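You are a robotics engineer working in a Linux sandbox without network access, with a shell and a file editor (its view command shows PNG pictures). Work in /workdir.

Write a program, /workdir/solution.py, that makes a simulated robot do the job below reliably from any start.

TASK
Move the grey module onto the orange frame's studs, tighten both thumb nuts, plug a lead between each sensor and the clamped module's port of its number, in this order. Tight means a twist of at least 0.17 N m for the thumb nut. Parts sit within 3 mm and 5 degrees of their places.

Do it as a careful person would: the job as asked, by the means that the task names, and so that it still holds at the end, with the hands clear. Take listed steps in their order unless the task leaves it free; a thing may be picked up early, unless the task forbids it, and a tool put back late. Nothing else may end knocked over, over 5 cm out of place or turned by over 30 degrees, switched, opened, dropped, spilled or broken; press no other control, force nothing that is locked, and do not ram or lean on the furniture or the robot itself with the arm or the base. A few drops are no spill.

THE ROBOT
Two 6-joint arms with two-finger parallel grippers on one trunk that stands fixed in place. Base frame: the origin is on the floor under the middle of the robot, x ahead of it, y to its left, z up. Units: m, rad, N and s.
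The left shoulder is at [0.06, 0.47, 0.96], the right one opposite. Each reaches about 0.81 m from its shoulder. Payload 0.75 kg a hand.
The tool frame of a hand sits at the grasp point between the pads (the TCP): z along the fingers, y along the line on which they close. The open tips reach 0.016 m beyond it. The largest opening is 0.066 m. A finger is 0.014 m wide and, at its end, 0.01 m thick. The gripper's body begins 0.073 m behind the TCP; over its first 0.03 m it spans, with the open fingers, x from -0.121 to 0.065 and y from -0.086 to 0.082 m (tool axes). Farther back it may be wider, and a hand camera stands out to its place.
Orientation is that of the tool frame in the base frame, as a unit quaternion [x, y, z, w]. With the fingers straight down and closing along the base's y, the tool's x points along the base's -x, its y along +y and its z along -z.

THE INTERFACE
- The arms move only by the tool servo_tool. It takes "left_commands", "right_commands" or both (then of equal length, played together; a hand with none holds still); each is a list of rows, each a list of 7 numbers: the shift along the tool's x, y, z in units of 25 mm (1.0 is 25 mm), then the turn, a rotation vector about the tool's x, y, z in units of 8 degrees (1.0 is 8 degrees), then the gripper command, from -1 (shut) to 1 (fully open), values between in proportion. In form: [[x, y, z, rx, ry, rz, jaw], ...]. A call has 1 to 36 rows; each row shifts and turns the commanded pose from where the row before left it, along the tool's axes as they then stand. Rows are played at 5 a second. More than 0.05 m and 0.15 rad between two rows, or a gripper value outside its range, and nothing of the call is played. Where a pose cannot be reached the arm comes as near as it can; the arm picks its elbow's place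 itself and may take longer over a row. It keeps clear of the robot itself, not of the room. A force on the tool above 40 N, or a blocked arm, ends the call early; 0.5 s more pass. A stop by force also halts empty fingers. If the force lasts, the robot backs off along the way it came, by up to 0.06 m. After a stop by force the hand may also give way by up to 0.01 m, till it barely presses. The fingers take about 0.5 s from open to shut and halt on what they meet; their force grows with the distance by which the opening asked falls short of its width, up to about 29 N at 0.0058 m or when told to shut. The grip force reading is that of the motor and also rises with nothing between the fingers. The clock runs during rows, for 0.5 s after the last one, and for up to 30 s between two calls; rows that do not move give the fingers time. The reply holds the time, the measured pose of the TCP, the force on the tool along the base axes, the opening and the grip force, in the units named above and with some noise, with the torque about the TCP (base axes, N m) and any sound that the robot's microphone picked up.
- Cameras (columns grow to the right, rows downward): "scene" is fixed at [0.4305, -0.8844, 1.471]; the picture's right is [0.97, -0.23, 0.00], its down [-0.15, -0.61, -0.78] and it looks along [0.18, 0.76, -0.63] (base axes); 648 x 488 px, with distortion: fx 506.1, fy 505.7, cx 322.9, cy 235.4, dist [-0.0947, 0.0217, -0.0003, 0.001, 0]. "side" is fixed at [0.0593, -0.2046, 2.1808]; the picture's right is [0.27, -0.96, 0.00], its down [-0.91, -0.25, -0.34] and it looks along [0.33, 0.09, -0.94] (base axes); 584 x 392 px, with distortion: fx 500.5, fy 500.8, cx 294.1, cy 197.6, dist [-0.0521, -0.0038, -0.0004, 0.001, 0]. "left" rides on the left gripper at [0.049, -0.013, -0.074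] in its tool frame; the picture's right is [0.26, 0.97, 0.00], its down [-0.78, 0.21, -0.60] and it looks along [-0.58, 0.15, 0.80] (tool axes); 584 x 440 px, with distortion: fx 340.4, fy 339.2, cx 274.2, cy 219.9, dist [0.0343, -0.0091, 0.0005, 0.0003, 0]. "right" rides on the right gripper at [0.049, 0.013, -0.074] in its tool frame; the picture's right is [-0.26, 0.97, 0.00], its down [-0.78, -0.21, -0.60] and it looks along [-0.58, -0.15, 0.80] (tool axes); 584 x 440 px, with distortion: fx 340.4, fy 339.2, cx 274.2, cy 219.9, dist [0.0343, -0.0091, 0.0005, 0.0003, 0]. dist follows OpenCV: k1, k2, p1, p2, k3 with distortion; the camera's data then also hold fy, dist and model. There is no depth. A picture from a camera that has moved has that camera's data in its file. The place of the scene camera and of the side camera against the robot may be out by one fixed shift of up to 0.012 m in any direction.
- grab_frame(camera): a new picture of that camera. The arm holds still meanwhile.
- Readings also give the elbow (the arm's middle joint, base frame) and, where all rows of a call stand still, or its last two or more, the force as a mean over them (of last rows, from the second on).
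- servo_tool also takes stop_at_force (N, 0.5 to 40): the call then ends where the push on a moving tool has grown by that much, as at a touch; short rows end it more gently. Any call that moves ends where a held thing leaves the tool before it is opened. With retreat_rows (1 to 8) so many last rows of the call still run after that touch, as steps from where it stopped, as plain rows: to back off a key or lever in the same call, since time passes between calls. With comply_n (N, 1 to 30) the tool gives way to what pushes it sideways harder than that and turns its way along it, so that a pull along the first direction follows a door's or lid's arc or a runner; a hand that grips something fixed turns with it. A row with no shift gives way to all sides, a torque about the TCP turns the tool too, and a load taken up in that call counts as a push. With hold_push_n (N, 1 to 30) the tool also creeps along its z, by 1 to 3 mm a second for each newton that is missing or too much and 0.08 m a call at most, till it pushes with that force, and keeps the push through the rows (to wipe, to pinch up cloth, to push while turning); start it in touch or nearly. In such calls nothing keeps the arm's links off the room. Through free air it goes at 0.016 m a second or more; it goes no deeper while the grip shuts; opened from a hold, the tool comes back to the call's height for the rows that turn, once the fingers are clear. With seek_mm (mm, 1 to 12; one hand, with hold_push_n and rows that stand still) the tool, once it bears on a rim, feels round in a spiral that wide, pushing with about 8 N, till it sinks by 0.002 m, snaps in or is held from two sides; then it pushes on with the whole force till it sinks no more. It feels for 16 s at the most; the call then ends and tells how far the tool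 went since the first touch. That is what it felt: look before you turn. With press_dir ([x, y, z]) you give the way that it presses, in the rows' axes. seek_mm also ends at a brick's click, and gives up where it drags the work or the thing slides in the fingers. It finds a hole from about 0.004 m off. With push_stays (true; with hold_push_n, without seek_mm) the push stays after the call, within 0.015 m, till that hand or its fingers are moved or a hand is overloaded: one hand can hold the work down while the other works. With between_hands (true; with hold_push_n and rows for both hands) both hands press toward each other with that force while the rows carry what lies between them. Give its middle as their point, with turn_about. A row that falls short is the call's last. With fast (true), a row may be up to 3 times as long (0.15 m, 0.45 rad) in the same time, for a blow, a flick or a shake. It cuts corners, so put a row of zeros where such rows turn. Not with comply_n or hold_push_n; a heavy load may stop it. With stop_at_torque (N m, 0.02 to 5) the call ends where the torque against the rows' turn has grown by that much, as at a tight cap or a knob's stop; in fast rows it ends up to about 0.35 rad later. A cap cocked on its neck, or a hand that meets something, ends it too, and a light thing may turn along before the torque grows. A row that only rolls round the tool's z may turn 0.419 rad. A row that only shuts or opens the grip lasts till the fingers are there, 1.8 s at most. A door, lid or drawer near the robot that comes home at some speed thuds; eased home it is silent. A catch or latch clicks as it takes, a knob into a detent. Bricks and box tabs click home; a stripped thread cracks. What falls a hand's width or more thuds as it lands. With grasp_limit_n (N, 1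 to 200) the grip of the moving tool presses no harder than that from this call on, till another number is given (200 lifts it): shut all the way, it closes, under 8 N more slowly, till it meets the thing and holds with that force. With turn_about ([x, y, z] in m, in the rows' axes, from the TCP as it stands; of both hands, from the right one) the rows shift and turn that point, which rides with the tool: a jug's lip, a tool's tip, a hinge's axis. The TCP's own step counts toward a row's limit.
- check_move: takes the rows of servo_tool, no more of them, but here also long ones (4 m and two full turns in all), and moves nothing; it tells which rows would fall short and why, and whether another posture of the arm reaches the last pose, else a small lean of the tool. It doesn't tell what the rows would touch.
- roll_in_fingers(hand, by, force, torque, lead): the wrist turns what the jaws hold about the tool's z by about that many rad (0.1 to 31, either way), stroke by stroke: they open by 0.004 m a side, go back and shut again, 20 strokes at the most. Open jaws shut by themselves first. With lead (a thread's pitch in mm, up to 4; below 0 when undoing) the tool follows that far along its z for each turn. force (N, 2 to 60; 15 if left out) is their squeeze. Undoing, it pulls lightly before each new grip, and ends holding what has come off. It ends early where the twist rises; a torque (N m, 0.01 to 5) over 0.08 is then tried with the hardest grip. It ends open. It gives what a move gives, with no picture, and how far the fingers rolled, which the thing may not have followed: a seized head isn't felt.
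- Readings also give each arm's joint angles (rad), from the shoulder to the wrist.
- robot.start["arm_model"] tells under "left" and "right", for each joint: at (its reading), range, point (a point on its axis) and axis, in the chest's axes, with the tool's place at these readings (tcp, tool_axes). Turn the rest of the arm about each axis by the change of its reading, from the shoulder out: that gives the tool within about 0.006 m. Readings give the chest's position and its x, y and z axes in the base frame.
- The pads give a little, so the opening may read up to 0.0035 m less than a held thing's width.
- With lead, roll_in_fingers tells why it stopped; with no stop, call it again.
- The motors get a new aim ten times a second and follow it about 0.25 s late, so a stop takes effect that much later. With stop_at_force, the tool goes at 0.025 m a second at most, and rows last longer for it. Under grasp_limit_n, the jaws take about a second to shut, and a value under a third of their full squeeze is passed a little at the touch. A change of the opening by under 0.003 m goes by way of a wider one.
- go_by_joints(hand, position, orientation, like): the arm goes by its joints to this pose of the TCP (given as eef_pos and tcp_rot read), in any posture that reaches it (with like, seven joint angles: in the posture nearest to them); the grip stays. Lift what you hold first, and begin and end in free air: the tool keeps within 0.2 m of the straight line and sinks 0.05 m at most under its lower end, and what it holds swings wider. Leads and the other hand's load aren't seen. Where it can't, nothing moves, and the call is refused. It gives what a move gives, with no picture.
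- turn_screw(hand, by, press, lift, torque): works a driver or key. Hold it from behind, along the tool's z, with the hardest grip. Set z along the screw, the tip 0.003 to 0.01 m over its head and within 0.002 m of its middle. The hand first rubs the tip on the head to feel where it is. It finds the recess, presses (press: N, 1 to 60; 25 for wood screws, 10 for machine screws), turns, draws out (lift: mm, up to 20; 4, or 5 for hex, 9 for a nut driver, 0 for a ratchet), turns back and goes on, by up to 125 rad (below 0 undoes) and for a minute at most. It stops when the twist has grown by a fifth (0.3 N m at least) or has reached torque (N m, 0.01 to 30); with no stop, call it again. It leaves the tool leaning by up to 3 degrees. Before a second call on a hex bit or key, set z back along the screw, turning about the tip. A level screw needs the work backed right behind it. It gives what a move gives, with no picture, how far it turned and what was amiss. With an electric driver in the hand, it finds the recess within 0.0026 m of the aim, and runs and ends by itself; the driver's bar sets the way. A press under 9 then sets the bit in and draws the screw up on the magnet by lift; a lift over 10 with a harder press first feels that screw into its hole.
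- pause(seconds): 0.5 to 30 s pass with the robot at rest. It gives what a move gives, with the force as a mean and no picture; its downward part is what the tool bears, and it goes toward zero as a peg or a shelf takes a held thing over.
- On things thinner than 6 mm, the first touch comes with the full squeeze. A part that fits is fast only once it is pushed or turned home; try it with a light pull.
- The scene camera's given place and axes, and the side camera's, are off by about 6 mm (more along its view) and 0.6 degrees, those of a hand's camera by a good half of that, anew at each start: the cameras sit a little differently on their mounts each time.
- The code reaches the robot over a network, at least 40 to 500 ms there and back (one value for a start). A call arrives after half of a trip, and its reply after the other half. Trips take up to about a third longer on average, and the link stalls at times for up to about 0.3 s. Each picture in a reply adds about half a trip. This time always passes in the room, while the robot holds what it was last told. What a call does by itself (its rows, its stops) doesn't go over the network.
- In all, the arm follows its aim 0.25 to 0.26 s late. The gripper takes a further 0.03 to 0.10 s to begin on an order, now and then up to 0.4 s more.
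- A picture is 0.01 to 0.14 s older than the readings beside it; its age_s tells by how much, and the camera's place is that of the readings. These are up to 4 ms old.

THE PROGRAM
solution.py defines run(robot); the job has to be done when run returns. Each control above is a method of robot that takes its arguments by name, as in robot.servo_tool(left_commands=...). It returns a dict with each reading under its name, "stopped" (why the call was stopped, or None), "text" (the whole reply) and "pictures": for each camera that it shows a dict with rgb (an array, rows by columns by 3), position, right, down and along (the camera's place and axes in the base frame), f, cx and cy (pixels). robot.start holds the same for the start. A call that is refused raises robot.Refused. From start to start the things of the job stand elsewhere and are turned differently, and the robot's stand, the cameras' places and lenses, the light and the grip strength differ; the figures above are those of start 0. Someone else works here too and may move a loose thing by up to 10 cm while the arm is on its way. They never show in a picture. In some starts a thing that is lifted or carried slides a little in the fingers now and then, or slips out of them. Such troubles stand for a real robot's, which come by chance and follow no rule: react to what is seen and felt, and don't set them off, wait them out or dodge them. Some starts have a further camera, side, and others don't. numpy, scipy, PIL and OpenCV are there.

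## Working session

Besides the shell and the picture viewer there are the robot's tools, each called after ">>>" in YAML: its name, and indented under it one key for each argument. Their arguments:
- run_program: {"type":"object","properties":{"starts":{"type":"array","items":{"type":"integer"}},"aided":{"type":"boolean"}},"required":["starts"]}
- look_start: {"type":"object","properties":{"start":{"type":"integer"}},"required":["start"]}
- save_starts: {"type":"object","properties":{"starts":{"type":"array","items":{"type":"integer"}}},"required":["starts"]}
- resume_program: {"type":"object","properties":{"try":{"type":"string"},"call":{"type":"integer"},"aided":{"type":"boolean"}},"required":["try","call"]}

Start 0 reads:
time: 0.0
left_eef_pos: [0.3421, 0.0873, 1.0139]
left_tcp_rot: [0.003, 1.0, 0.01, -0.006]
left_force: [0.2, 0.1, -1.0]
left_wrist_torque: [0.0, 0.01, 0.03]
left_gripper_width: 0.0663
left_gripper_force: 0.1
left_joint angles: [0.935, 0.433, 0.0, 1.117, 0.0, 1.614, 0.93]
left_elbow: [0.1654, 0.3236, 1.2079]
right_eef_pos: [0.2928, -0.1988, 1.0965]
right_tcp_rot: [-0.002, 1.0, -0.006, -0.005]
right_force: [-0.5, 0.3, 0.5]
right_wrist_torque: [-0.03, 0.03, -0.01]
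right_gripper_width: 0.0662
right_gripper_force: 0.1
right_joint angles: [0.862, 0.012, 0.0, 1.436, 0.0, 1.71, 0.857]
right_elbow: [0.1019, -0.4179, 1.259]
chest position: [0.0, -0.0001, 0.96]
chest axes: [[1.0, -0.0002, 0.0], [0.0002, 1.0, 0.0], [0.0, 0.0, 1.0]]
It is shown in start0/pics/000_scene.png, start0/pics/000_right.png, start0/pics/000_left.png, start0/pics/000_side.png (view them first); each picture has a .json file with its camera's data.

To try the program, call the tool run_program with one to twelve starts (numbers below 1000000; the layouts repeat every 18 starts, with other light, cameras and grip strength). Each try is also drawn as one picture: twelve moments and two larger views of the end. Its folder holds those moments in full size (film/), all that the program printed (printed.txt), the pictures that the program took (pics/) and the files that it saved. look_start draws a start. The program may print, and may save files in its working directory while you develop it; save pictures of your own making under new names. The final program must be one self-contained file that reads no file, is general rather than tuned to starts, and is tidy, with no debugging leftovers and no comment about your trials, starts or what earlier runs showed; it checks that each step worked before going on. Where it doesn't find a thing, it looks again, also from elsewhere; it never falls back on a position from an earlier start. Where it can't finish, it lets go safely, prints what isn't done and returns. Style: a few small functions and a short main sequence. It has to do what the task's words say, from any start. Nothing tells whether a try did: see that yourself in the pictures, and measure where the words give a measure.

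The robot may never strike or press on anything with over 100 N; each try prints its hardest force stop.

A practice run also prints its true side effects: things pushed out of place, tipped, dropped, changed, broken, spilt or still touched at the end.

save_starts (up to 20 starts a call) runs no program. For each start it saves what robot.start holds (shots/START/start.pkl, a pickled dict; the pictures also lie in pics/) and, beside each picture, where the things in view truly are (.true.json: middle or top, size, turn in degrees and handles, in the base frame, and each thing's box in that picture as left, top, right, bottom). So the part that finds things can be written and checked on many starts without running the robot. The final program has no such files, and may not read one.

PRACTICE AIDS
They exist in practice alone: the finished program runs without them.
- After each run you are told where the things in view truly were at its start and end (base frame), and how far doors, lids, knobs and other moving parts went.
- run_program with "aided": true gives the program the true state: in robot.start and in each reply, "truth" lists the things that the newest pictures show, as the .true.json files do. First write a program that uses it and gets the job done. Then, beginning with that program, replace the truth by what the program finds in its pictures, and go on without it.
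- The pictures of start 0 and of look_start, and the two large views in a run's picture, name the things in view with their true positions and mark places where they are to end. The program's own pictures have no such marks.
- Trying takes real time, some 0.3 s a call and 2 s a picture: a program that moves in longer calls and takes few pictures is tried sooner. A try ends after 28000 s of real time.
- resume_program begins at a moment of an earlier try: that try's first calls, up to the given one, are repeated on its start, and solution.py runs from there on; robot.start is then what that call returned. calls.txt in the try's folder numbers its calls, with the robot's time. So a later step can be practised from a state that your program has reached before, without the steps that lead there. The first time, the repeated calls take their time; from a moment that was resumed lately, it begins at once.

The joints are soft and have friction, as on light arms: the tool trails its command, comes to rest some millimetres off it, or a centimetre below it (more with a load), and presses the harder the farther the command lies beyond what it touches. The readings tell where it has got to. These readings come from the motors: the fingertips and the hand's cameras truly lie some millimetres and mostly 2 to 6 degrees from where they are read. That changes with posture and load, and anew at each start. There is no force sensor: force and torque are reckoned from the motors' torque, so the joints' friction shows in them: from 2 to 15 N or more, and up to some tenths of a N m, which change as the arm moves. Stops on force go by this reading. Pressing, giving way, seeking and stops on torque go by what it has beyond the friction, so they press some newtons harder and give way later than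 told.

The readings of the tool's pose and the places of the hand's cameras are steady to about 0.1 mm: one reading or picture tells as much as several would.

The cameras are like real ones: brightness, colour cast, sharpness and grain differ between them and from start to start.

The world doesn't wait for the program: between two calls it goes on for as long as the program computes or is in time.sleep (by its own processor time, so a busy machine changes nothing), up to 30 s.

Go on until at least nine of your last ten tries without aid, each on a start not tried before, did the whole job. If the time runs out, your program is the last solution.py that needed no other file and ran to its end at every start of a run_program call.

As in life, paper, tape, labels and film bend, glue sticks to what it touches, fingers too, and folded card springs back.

```bash
cd /workdir; ls -laR . | head -50; cat start0/pics/*.json; nproc; free -g; python3 -c "import cv2, scipy, numpy; print(cv2.__version__, scipy.__version__, numpy.__version__)"
```

```text
.:
total 16
drwxr-xr-x  4 agent agent 4096 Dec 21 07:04 .
drwxr-xr-x 22 root  root  4096 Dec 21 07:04 ..
drwxr-xr-x  2 agent agent 4096 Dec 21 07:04 pics
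drwxr-xr-x  3 agent agent 4096 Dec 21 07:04 start0

./pics:
total 8
drwxr-xr-x 2 agent agent 4096 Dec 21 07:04 .
drwxr-xr-x 4 agent agent 4096 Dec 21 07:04 ..

./start0:
total 12
drwxr-xr-x 3 agent agent 4096 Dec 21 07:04 .
drwxr-xr-x 4 agent agent 4096 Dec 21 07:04 ..
drwxr-xr-x 2 agent agent 4096 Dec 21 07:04 pics

./start0/pics:
total 1360
drwxr-xr-x 2 agent agent   4096 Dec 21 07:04 .
drwxr-xr-x 3 agent agent   4096 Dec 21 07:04 ..
-rw-r--r-- 1 agent agent    273 Jan  1  1970 000_left.json
-rw-r--r-- 1 agent agent 289558 Jan  1  1970 000_left.png
-rw-r--r-- 1 agent agent    279 Jan  1  1970 000_right.json
-rw-r--r-- 1 agent agent 324020 Jan  1  1970 000_right.png
-rw-r--r-- 1 agent agent    275 Jan  1  1970 000_scene.json
-rw-r--r-- 1 agent agent 429399 Jan  1  1970 000_scene.png
-rw-r--r-- 1 agent agent    276 Jan  1  1970 000_side.json
-rw-r--r-- 1 agent agent 319163 Jan  1  1970 000_side.png
{"position": [0.2945, 0.073, 1.088], "right": [-0.252, 0.9674, 0.0222], "down": [0.7834, 0.1905, 0.5916], "along": [0.5682, 0.1664, -0.8059], "f": 340.4, "cx": 274.2, "cy": 219.9, "fy": 339.2, "dist": [0.0343, -0.0091, 0.0005, 0.0003, 0], "model": "radial", "age_s": 0.033}{"position": [0.2452, -0.1846, 1.1713], "right": [0.2523, 0.9675, -0.0136], "down": [0.7824, -0.1957, 0.5912], "along": [0.5694, -0.1597, -0.8063], "f": 340.4, "cx": 274.2, "cy": 219.9, "fy": 339.2, "dist": [0.0343, -0.0091, 0.0005, 0.0003, 0], "model": "radial", "age_s": 0.026}{"position": [0.4305, -0.8844, 1.471], "right": [0.9725, -0.233, 0.0], "down": [-0.1456, -0.6079, -0.7806], "along": [0.1818, 0.7591, -0.6251], "f": 506.1, "cx": 322.9, "cy": 235.4, "fy": 505.7, "dist": [-0.0947, 0.0217, -0.0003, 0.001, 0], "model": "radial", "age_s": 0.097}{"position": [0.0593, -0.2046, 2.1808], "right": [0.2685, -0.9633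, 0.0], "down": [-0.9065, -0.2527, -0.3383], "along": [0.3259, 0.0908, -0.941], "f": 500.5, "cx": 294.1, "cy": 197.6, "fy": 500.8, "dist": [-0.0521, -0.0038, -0.0004, 0.001, 0], "model": "radial", "age_s": 0.11}2
               total        used        free      shared  buff/cache   available
Mem:               3           0           3           0           0           3
Swap:              0           0           0
4.12.0 1.16.1 2.3.5
```

View /workdir/start0/pics/000_scene.png

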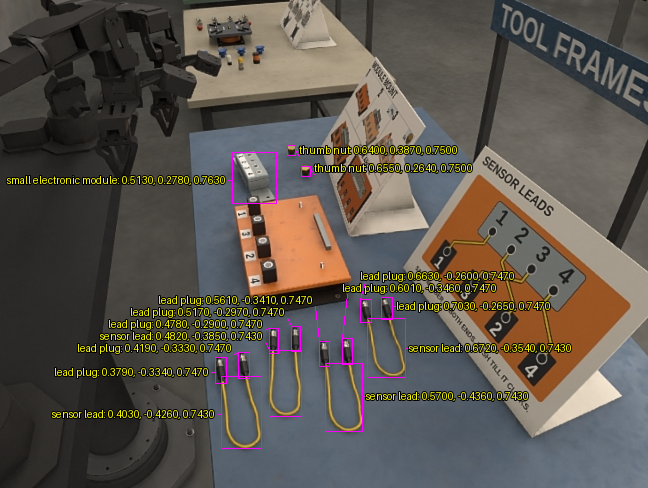

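View /workdir/start0/pics/000_right.png

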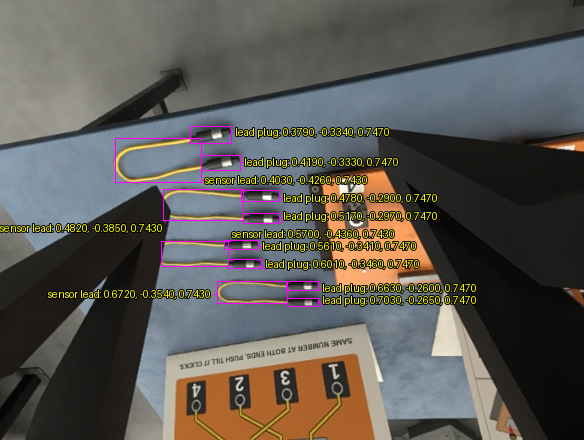

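View /workdir/start0/pics/000_left.png

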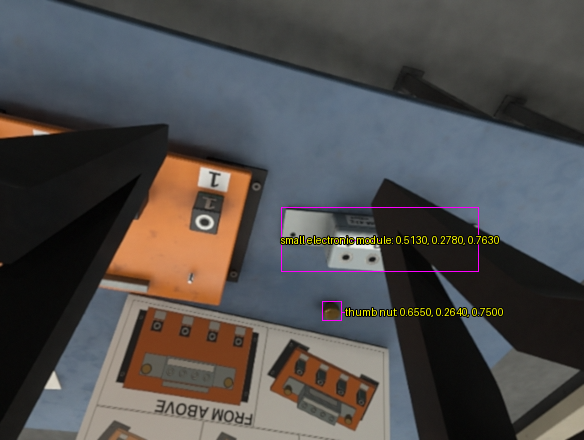

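View /workdir/start0/pics/000_side.png

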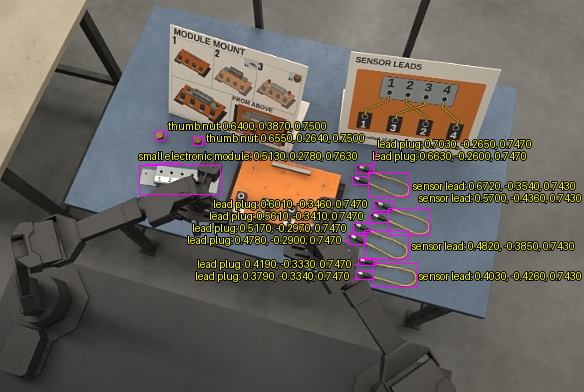

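>>> save_starts:
  starts: [0,1,2,3,4,5,6,7,8,9,10,11,12,13,14,15,16,17]

```text
shots/0: start.pkl, pics/000_scene.true.json, pics/000_right.true.json, pics/000_left.true.json, pics/000_side.true.json
shots/1: start.pkl, pics/000_scene.true.json, pics/000_right.true.json, pics/000_left.true.json, pics/000_side.true.json
shots/2: start.pkl, pics/000_scene.true.json, pics/000_right.true.json, pics/000_left.true.json, pics/000_side.true.json
shots/3: start.pkl, pics/000_scene.true.json, pics/000_right.true.json, pics/000_left.true.json, pics/000_side.true.json
shots/4: start.pkl, pics/000_scene.true.json, pics/000_right.true.json, pics/000_left.true.json, pics/000_side.true.json
shots/5: start.pkl, pics/000_scene.true.json, pics/000_right.true.json, pics/000_left.true.json, pics/000_side.true.json
shots/6: start.pkl, pics/000_scene.true.json, pics/000_right.true.json, pics/000_left.true.json, pics/000_side.true.json
shots/7: start.pkl, pics/000_scene.true.json, pics/000_right.true.json, pics/000_left.true.json, pics/000_side.true.json
shots/8: start.pkl, pics/000_scene.true.json, pics/000_right.true.json, pics/000_left.true.json, pics/000_side.true.json
shots/9: start.pkl, pics/000_scene.true.json, pics/000_right.true.json, pics/000_left.true.json, pics/000_side.true.json
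shots/10: start.pkl, pics/000_scene.true.json, pics/000_right.true.json, pics/000_left.true.json, pics/000_side.true.json
shots/11: start.pkl, pics/000_scene.true.json, pics/000_right.true.json, pics/000_left.true.json, pics/000_side.true.json
shots/12: start.pkl, pics/000_scene.true.json, pics/000_right.true.json, pics/000_left.true.json, pics/000_side.true.json
shots/13: start.pkl, pics/000_scene.true.json, pics/000_right.true.json, pics/000_left.true.json, pics/000_side.true.json
shots/14: start.pkl, pics/000_scene.true.json, pics/000_right.true.json, pics/000_left.true.json, pics/000_side.true.json
shots/15: start.pkl, pics/000_scene.true.json, pics/000_right.true.json, pics/000_left.true.json, pics/000_side.true.json
shots/16: start.pkl, pics/000_scene.true.json, pics/000_right.true.json, pics/000_left.true.json, pics/000_side.true.json
shots/17: start.pkl, pics/000_scene.true.json, pics/000_right.true.json, pics/000_left.true.json, pics/000_side.true.json
```

```bash
cd /workdir; ls -R shots/0 shots/1; cat shots/0/pics/000_scene.true.json; echo; python3 -c "
import pickle
d=pickle.load(open('shots/0/start.pkl','rb'))
for k,v in d.items():
    if k=='pictures':
        for c,p in v.items(): print(c,{a:(b if a!='rgb' else b.shape) for a,b in p.items()})
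    else: print(k,v)
"
```

```text
shots/0:
pics
start.pkl

shots/0/pics:
000_left.json
000_left.png
000_left.true.json
000_right.json
000_right.png
000_right.true.json
000_scene.json
000_scene.png
000_scene.true.json
000_side.json
000_side.png
000_side.true.json

shots/1:
pics
start.pkl

shots/1/pics:
000_left.json
000_left.png
000_left.true.json
000_right.json
000_right.png
000_right.true.json
000_scene.json
000_scene.png
000_scene.true.json
000_side.json
000_side.png
000_side.true.json
{"time_s": 0.0, "things": [{"name": "small electronic module", "centre": [0.513, 0.278, 0.763], "size": [0.244, 0.056, 0.046], "yaw": -82.0, "tilt": 0, "foot_top_z": [0.74, 0.786], "box": [232, 152, 276, 203]}, {"name": "thumb nut", "centre": [0.64, 0.387, 0.75], "size": [0.024, 0.024, 0.02], "yaw": -145.0, "tilt": 0, "foot_top_z": [0.74, 0.76], "box": [287, 145, 295, 155]}, {"name": "thumb nut", "centre": [0.655, 0.264, 0.75], "size": [0.024, 0.024, 0.02], "yaw": -114.0, "tilt": 0, "foot_top_z": [0.74, 0.76], "box": [301, 166, 310, 176]}, {"name": "sensor lead", "centre": [0.403, -0.426, 0.743], "corners": [[0.421, -0.478, 0.742], [0.42, -0.359, 0.747], [0.38, -0.36, 0.747], [0.391, -0.476, 0.742]], "top_z": 0.748, "box": [221, 376, 261, 448]}, {"name": "lead plug", "centre": [0.379, -0.334, 0.747], "size": [0.015, 0.015, 0.054], "yaw": 178.0, "tilt": 90, "foot_top_z": [0.74, 0.755], "box": [215, 357, 226, 383]}, {"name": "lead plug", "centre": [0.419, -0.333, 0.747], "size": [0.015, 0.015, 0.054], "yaw": -179.0, "tilt": 90, "foot_top_z": [0.74, 0.755], "box": [238, 352, 249, 378]}, {"name": "sensor lead", "centre": [0.482, -0.385, 0.743], "corners": [[0.513, -0.323, 0.747], [0.473, -0.316, 0.747], [0.46, -0.432, 0.742], [0.489, -0.44, 0.742]], "top_z": 0.748, "box": [269, 350, 301, 416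]}, {"name": "lead plug", "centre": [0.478, -0.29, 0.747], "size": [0.015, 0.015, 0.054], "yaw": 166.0, "tilt": 90, "foot_top_z": [0.74, 0.755], "box": [269, 328, 278, 353]}, {"name": "lead plug", "centre": [0.517, -0.297, 0.747], "size": [0.015, 0.015, 0.054], "yaw": 169.0, "tilt": 90, "foot_top_z": [0.74, 0.755], "box": [291, 326, 300, 351]}, {"name": "sensor lead", "centre": [0.57, -0.436, 0.743], "corners": [[0.598, -0.372, 0.747], [0.558, -0.367, 0.747], [0.55, -0.483, 0.742], [0.58, -0.49, 0.742]], "top_z": 0.748, "box": [325, 363, 362, 431]}, {"name": "lead plug", "centre": [0.561, -0.341, 0.747], "size": [0.015, 0.015, 0.054], "yaw": 169.0, "tilt": 90, "foot_top_z": [0.74, 0.755], "box": [319, 341, 329, 366]}, {"name": "lead plug", "centre": [0.601, -0.346, 0.747], "size": [0.015, 0.015, 0.054], "yaw": 172.0, "tilt": 90, "foot_top_z": [0.74, 0.755], "box": [342, 338, 352, 364]}, {"name": "sensor lead", "centre": [0.672, -0.354, 0.743], "corners": [[0.699, -0.29, 0.747], [0.66, -0.286, 0.747], [0.652, -0.402, 0.742], [0.682, -0.409, 0.742]], "top_z": 0.748, "box": [367, 318, 405, 377]}, {"name": "lead plug", "centre": [0.663, -0.26, 0.747], "size": [0.015, 0.015, 0.054], "yaw": 169.0, "tilt": 90, "foot_top_z": [0.74, 0.755], "box": [360, 299, 371, 322]}, {"name": "lead plug", "centre": [0.703, -0.265, 0.747], "size": [0.015, 0.015, 0.054], "yaw": 172.0, "tilt": 90, "foot_top_z": [0.74, 0.755], "box": [381, 297, 392, 319]}]}
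stopped None
text time: 0.0
left_eef_pos: [0.3421, 0.0873, 1.0139]
left_tcp_rot: [0.003, 1.0, 0.01, -0.006]
left_force: [0.2, 0.1, -1.0]
left_wrist_torque: [0.0, 0.01, 0.03]
left_gripper_width: 0.0663
left_gripper_force: 0.1
left_joint angles: [0.935, 0.433, 0.0, 1.117, 0.0, 1.614, 0.93]
left_elbow: [0.1654, 0.3236, 1.2079]
right_eef_pos: [0.2928, -0.1988, 1.0965]
right_tcp_rot: [-0.002, 1.0, -0.006, -0.005]
right_force: [-0.5, 0.3, 0.5]
right_wrist_torque: [-0.03, 0.03, -0.01]
right_gripper_width: 0.0662
right_gripper_force: 0.1
right_joint angles: [0.862, 0.012, 0.0, 1.436, 0.0, 1.71, 0.857]
right_elbow: [0.1019, -0.4179, 1.259]
chest position: [0.0, -0.0001, 0.96]
chest axes: [[1.0, -0.0002, 0.0], [0.0002, 1.0, 0.0], [0.0, 0.0, 1.0]]
time 0.0
left_eef_pos [0.3421, 0.0873, 1.0139]
left_tcp_rot [0.003, 1.0, 0.01, -0.006]
left_force [0.2, 0.1, -1.0]
left_wrist_torque [0.0, 0.01, 0.03]
left_gripper_width 0.0663
left_gripper_force 0.1
left_joint angles [0.935, 0.433, 0.0, 1.117, 0.0, 1.614, 0.93]
left_elbow [0.1654, 0.3236, 1.2079]
right_eef_pos [0.2928, -0.1988, 1.0965]
right_tcp_rot [-0.002, 1.0, -0.006, -0.005]
right_force [-0.5, 0.3, 0.5]
right_wrist_torque [-0.03, 0.03, -0.01]
right_gripper_width 0.0662
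right_gripper_force 0.1
right_joint angles [0.862, 0.012, 0.0, 1.436, 0.0, 1.71, 0.857]
right_elbow [0.1019, -0.4179, 1.259]
chest position [0.0, -0.0001, 0.96]
chest axes [[1.0, -0.0002, 0.0], [0.0002, 1.0, 0.0], [0.0, 0.0, 1.0]]
scene {'position': array([ 0.4305, -0.8844,  1.471 ]), 'right': array([ 0.9725, -0.233 ,  0.    ]), 'down': array([-0.1456, -0.6079, -0.7806]), 'along': array([ 0.1818,  0.7591, -0.6251]), 'f': 506.1, 'cx': 322.9, 'cy': 235.4, 'fy': 505.7, 'dist': array([-0.0947,  0.0217, -0.0003,  0.001 ,  0.    ]), 'model': 'radial', 'age_s': 0.097, 'rgb': (488, 648, 3)}
right {'position': array([ 0.2452, -0.1846,  1.1713]), 'right': array([ 0.2523,  0.9675, -0.0136]), 'down': array([ 0.7824, -0.1957,  0.5912]), 'along': array([ 0.5694, -0.1597, -0.8063]), 'f': 340.4, 'cx': 274.2, 'cy': 219.9, 'fy': 339.2, 'dist': array([ 0.0343, -0.0091,  0.0005,  0.0003,  0.    ]), 'model': 'radial', 'age_s': 0.026, 'rgb': (440, 584, 3)}
left {'position': array([0.2945, 0.073 , 1.088 ]), 'right': array([-0.252 ,  0.9674,  0.0222]), 'down': array([0.7834, 0.1905, 0.5916]), 'along': array([ 0.5682,  0.1664, -0.8059]), 'f': 340.4, 'cx': 274.2, 'cy': 219.9, 'fy': 339.2, 'dist': array([ 0.0343, -0.0091,  0.0005,  0.0003,  0.    ]), 'model': 'radial', 'age_s': 0.033, 'rgb': (440, 584, 3)}
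side {'position': array([ 0.0593, -0.2046,  2.1808]), 'right': array([ 0.2685, -0.9633,  0.    ]), 'down': array([-0.9065, -0.2527, -0.3383]), 'along': array([ 0.3259,  0.0908, -0.941 ]), 'f': 500.5, 'cx': 294.1, 'cy': 197.6, 'fy': 500.8, 'dist': array([-0.0521, -0.0038, -0.0004,  0.001 ,  0.    ]), 'model': 'radial', 'age_s': 0.11, 'rgb': (392, 584, 3)}
arm_model {'left': {'at': [0.9355, 0.43337, 0.00017, 1.11631, -0.0007, 1.61443, 0.93009], 'range': [[-3.05433, 3.05433], [-1.81514, 1.22173], [0.0, 0.0], [0.03491, 3.10669], [-3.05433, 3.05433], [-1.8326, 2.19911], [-3.05433, 3.05433]], 'point': [[0.06, 0.47, -0.0481], [0.06, 0.47, 0.0], [0.06, 0.47, 0.0], [0.1668, 0.3251, 0.2473], [0.2855, 0.1641, 0.2515], [0.3448, 0.0837, 0.2536], [0.3434, 0.0856, 0.1489]], 'axis': [[0.0, 0.0, -1.0], [0.8049, 0.5934, 0.0], [0.0, 0.0, 0.0], [0.8049, 0.5934, 0.0], [-0.5932, 0.8048, -0.0211], [0.8049, 0.5934, 0.0006], [0.0129, -0.0185, 0.9997]], 'slides': [False, False, False, False, False, False, False], 'tcp': [0.3423, 0.0874, 0.0539], 'tool_axes': [[-0.9999, 0.0046, 0.0121], [0.0048, 0.9998, 0.0185], [-0.0121, 0.0185, -0.9998]]}, 'right': {'at': [0.86149, 0.01187, 0.0, 1.43606, 0.00017, 1.71077, 0.85748], 'range': [[-3.05433, 3.05433], [-1.81514, 1.22173], [0.0, 0.0], [0.03491, 3.10669], [-3.05433, 3.05433], [-1.8326, 2.19911], [-3.05433, 3.05433]], 'point': [[0.06, -0.47, -0.048], [0.06, -0.47, 0.0], [0.06, -0.47, 0.0], [0.1011, -0.4221, 0.2993], [0.2304, -0.2715, 0.3238], [0.295, -0.1962, 0.3361], [0.2938, -0.1975, 0.2314]], 'axis': [[0.0, 0.0, 1.0], [-0.7588, 0.6513, 0.0], [0.0, 0.0, 0.0], [-0.7588, 0.6513, 0.0], [0.6464, 0.7531, 0.1227], [-0.7588, 0.6513, 0.0002], [-0.0112, -0.0127, -0.9999]], 'slides': [False, False, False, False, False, False, False], 'tcp': [0.2929, -0.1987, 0.1364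], 'tool_axes': [[-0.9999, -0.0031, 0.0104], [-0.0032, 0.9999, -0.0126], [-0.0104, -0.0127, -0.9999]]}}
```

```bash
cd /workdir; mkdir -p v; cat > tools.py <<'E'
import cv2, numpy as np, json, pickle
def up(path, box=None, s=3, out='v/a.png'):
    im=cv2.imread(path)
    if box: im=im[box[1]:box[3],box[0]:box[2]]
    cv2.imwrite(out,cv2.resize(im,None,fx=s,fy=s,interpolation=cv2.INTER_CUBIC))
def sheet(paths,cols,out,s=1):
    ims=[cv2.imread(p) if isinstance(p,str) else p for p in paths]
    h=max(i.shape[0] for i in ims); w=max(i.shape[1] for i in ims)
    rows=(len(ims)+cols-1)//cols
    S=np.zeros((rows*h,cols*w,3),np.uint8)
    for k,i in enumerate(ims):
        S[k//cols*h:k//cols*h+i.shape[0],k%cols*w:k%cols*w+i.shape[1]]=i
    if s!=1: S=cv2.resize(S,None,fx=s,fy=s,interpolation=cv2.INTER_AREA if s<1 else cv2.INTER_CUBIC)
    cv2.imwrite(out,S)
E
python3 -c "
from tools import *
up('shots/0/pics/000_scene.png',(190,40,648,460),3,'v/a.png')
sheet(['shots/%d/pics/000_scene.png'%i for i in range(9)],3,'v/b.png')
sheet(['shots/%d/pics/000_scene.png'%i for i in range(9,18)],3,'v/c.png')
"
```

```text
(no output)
```

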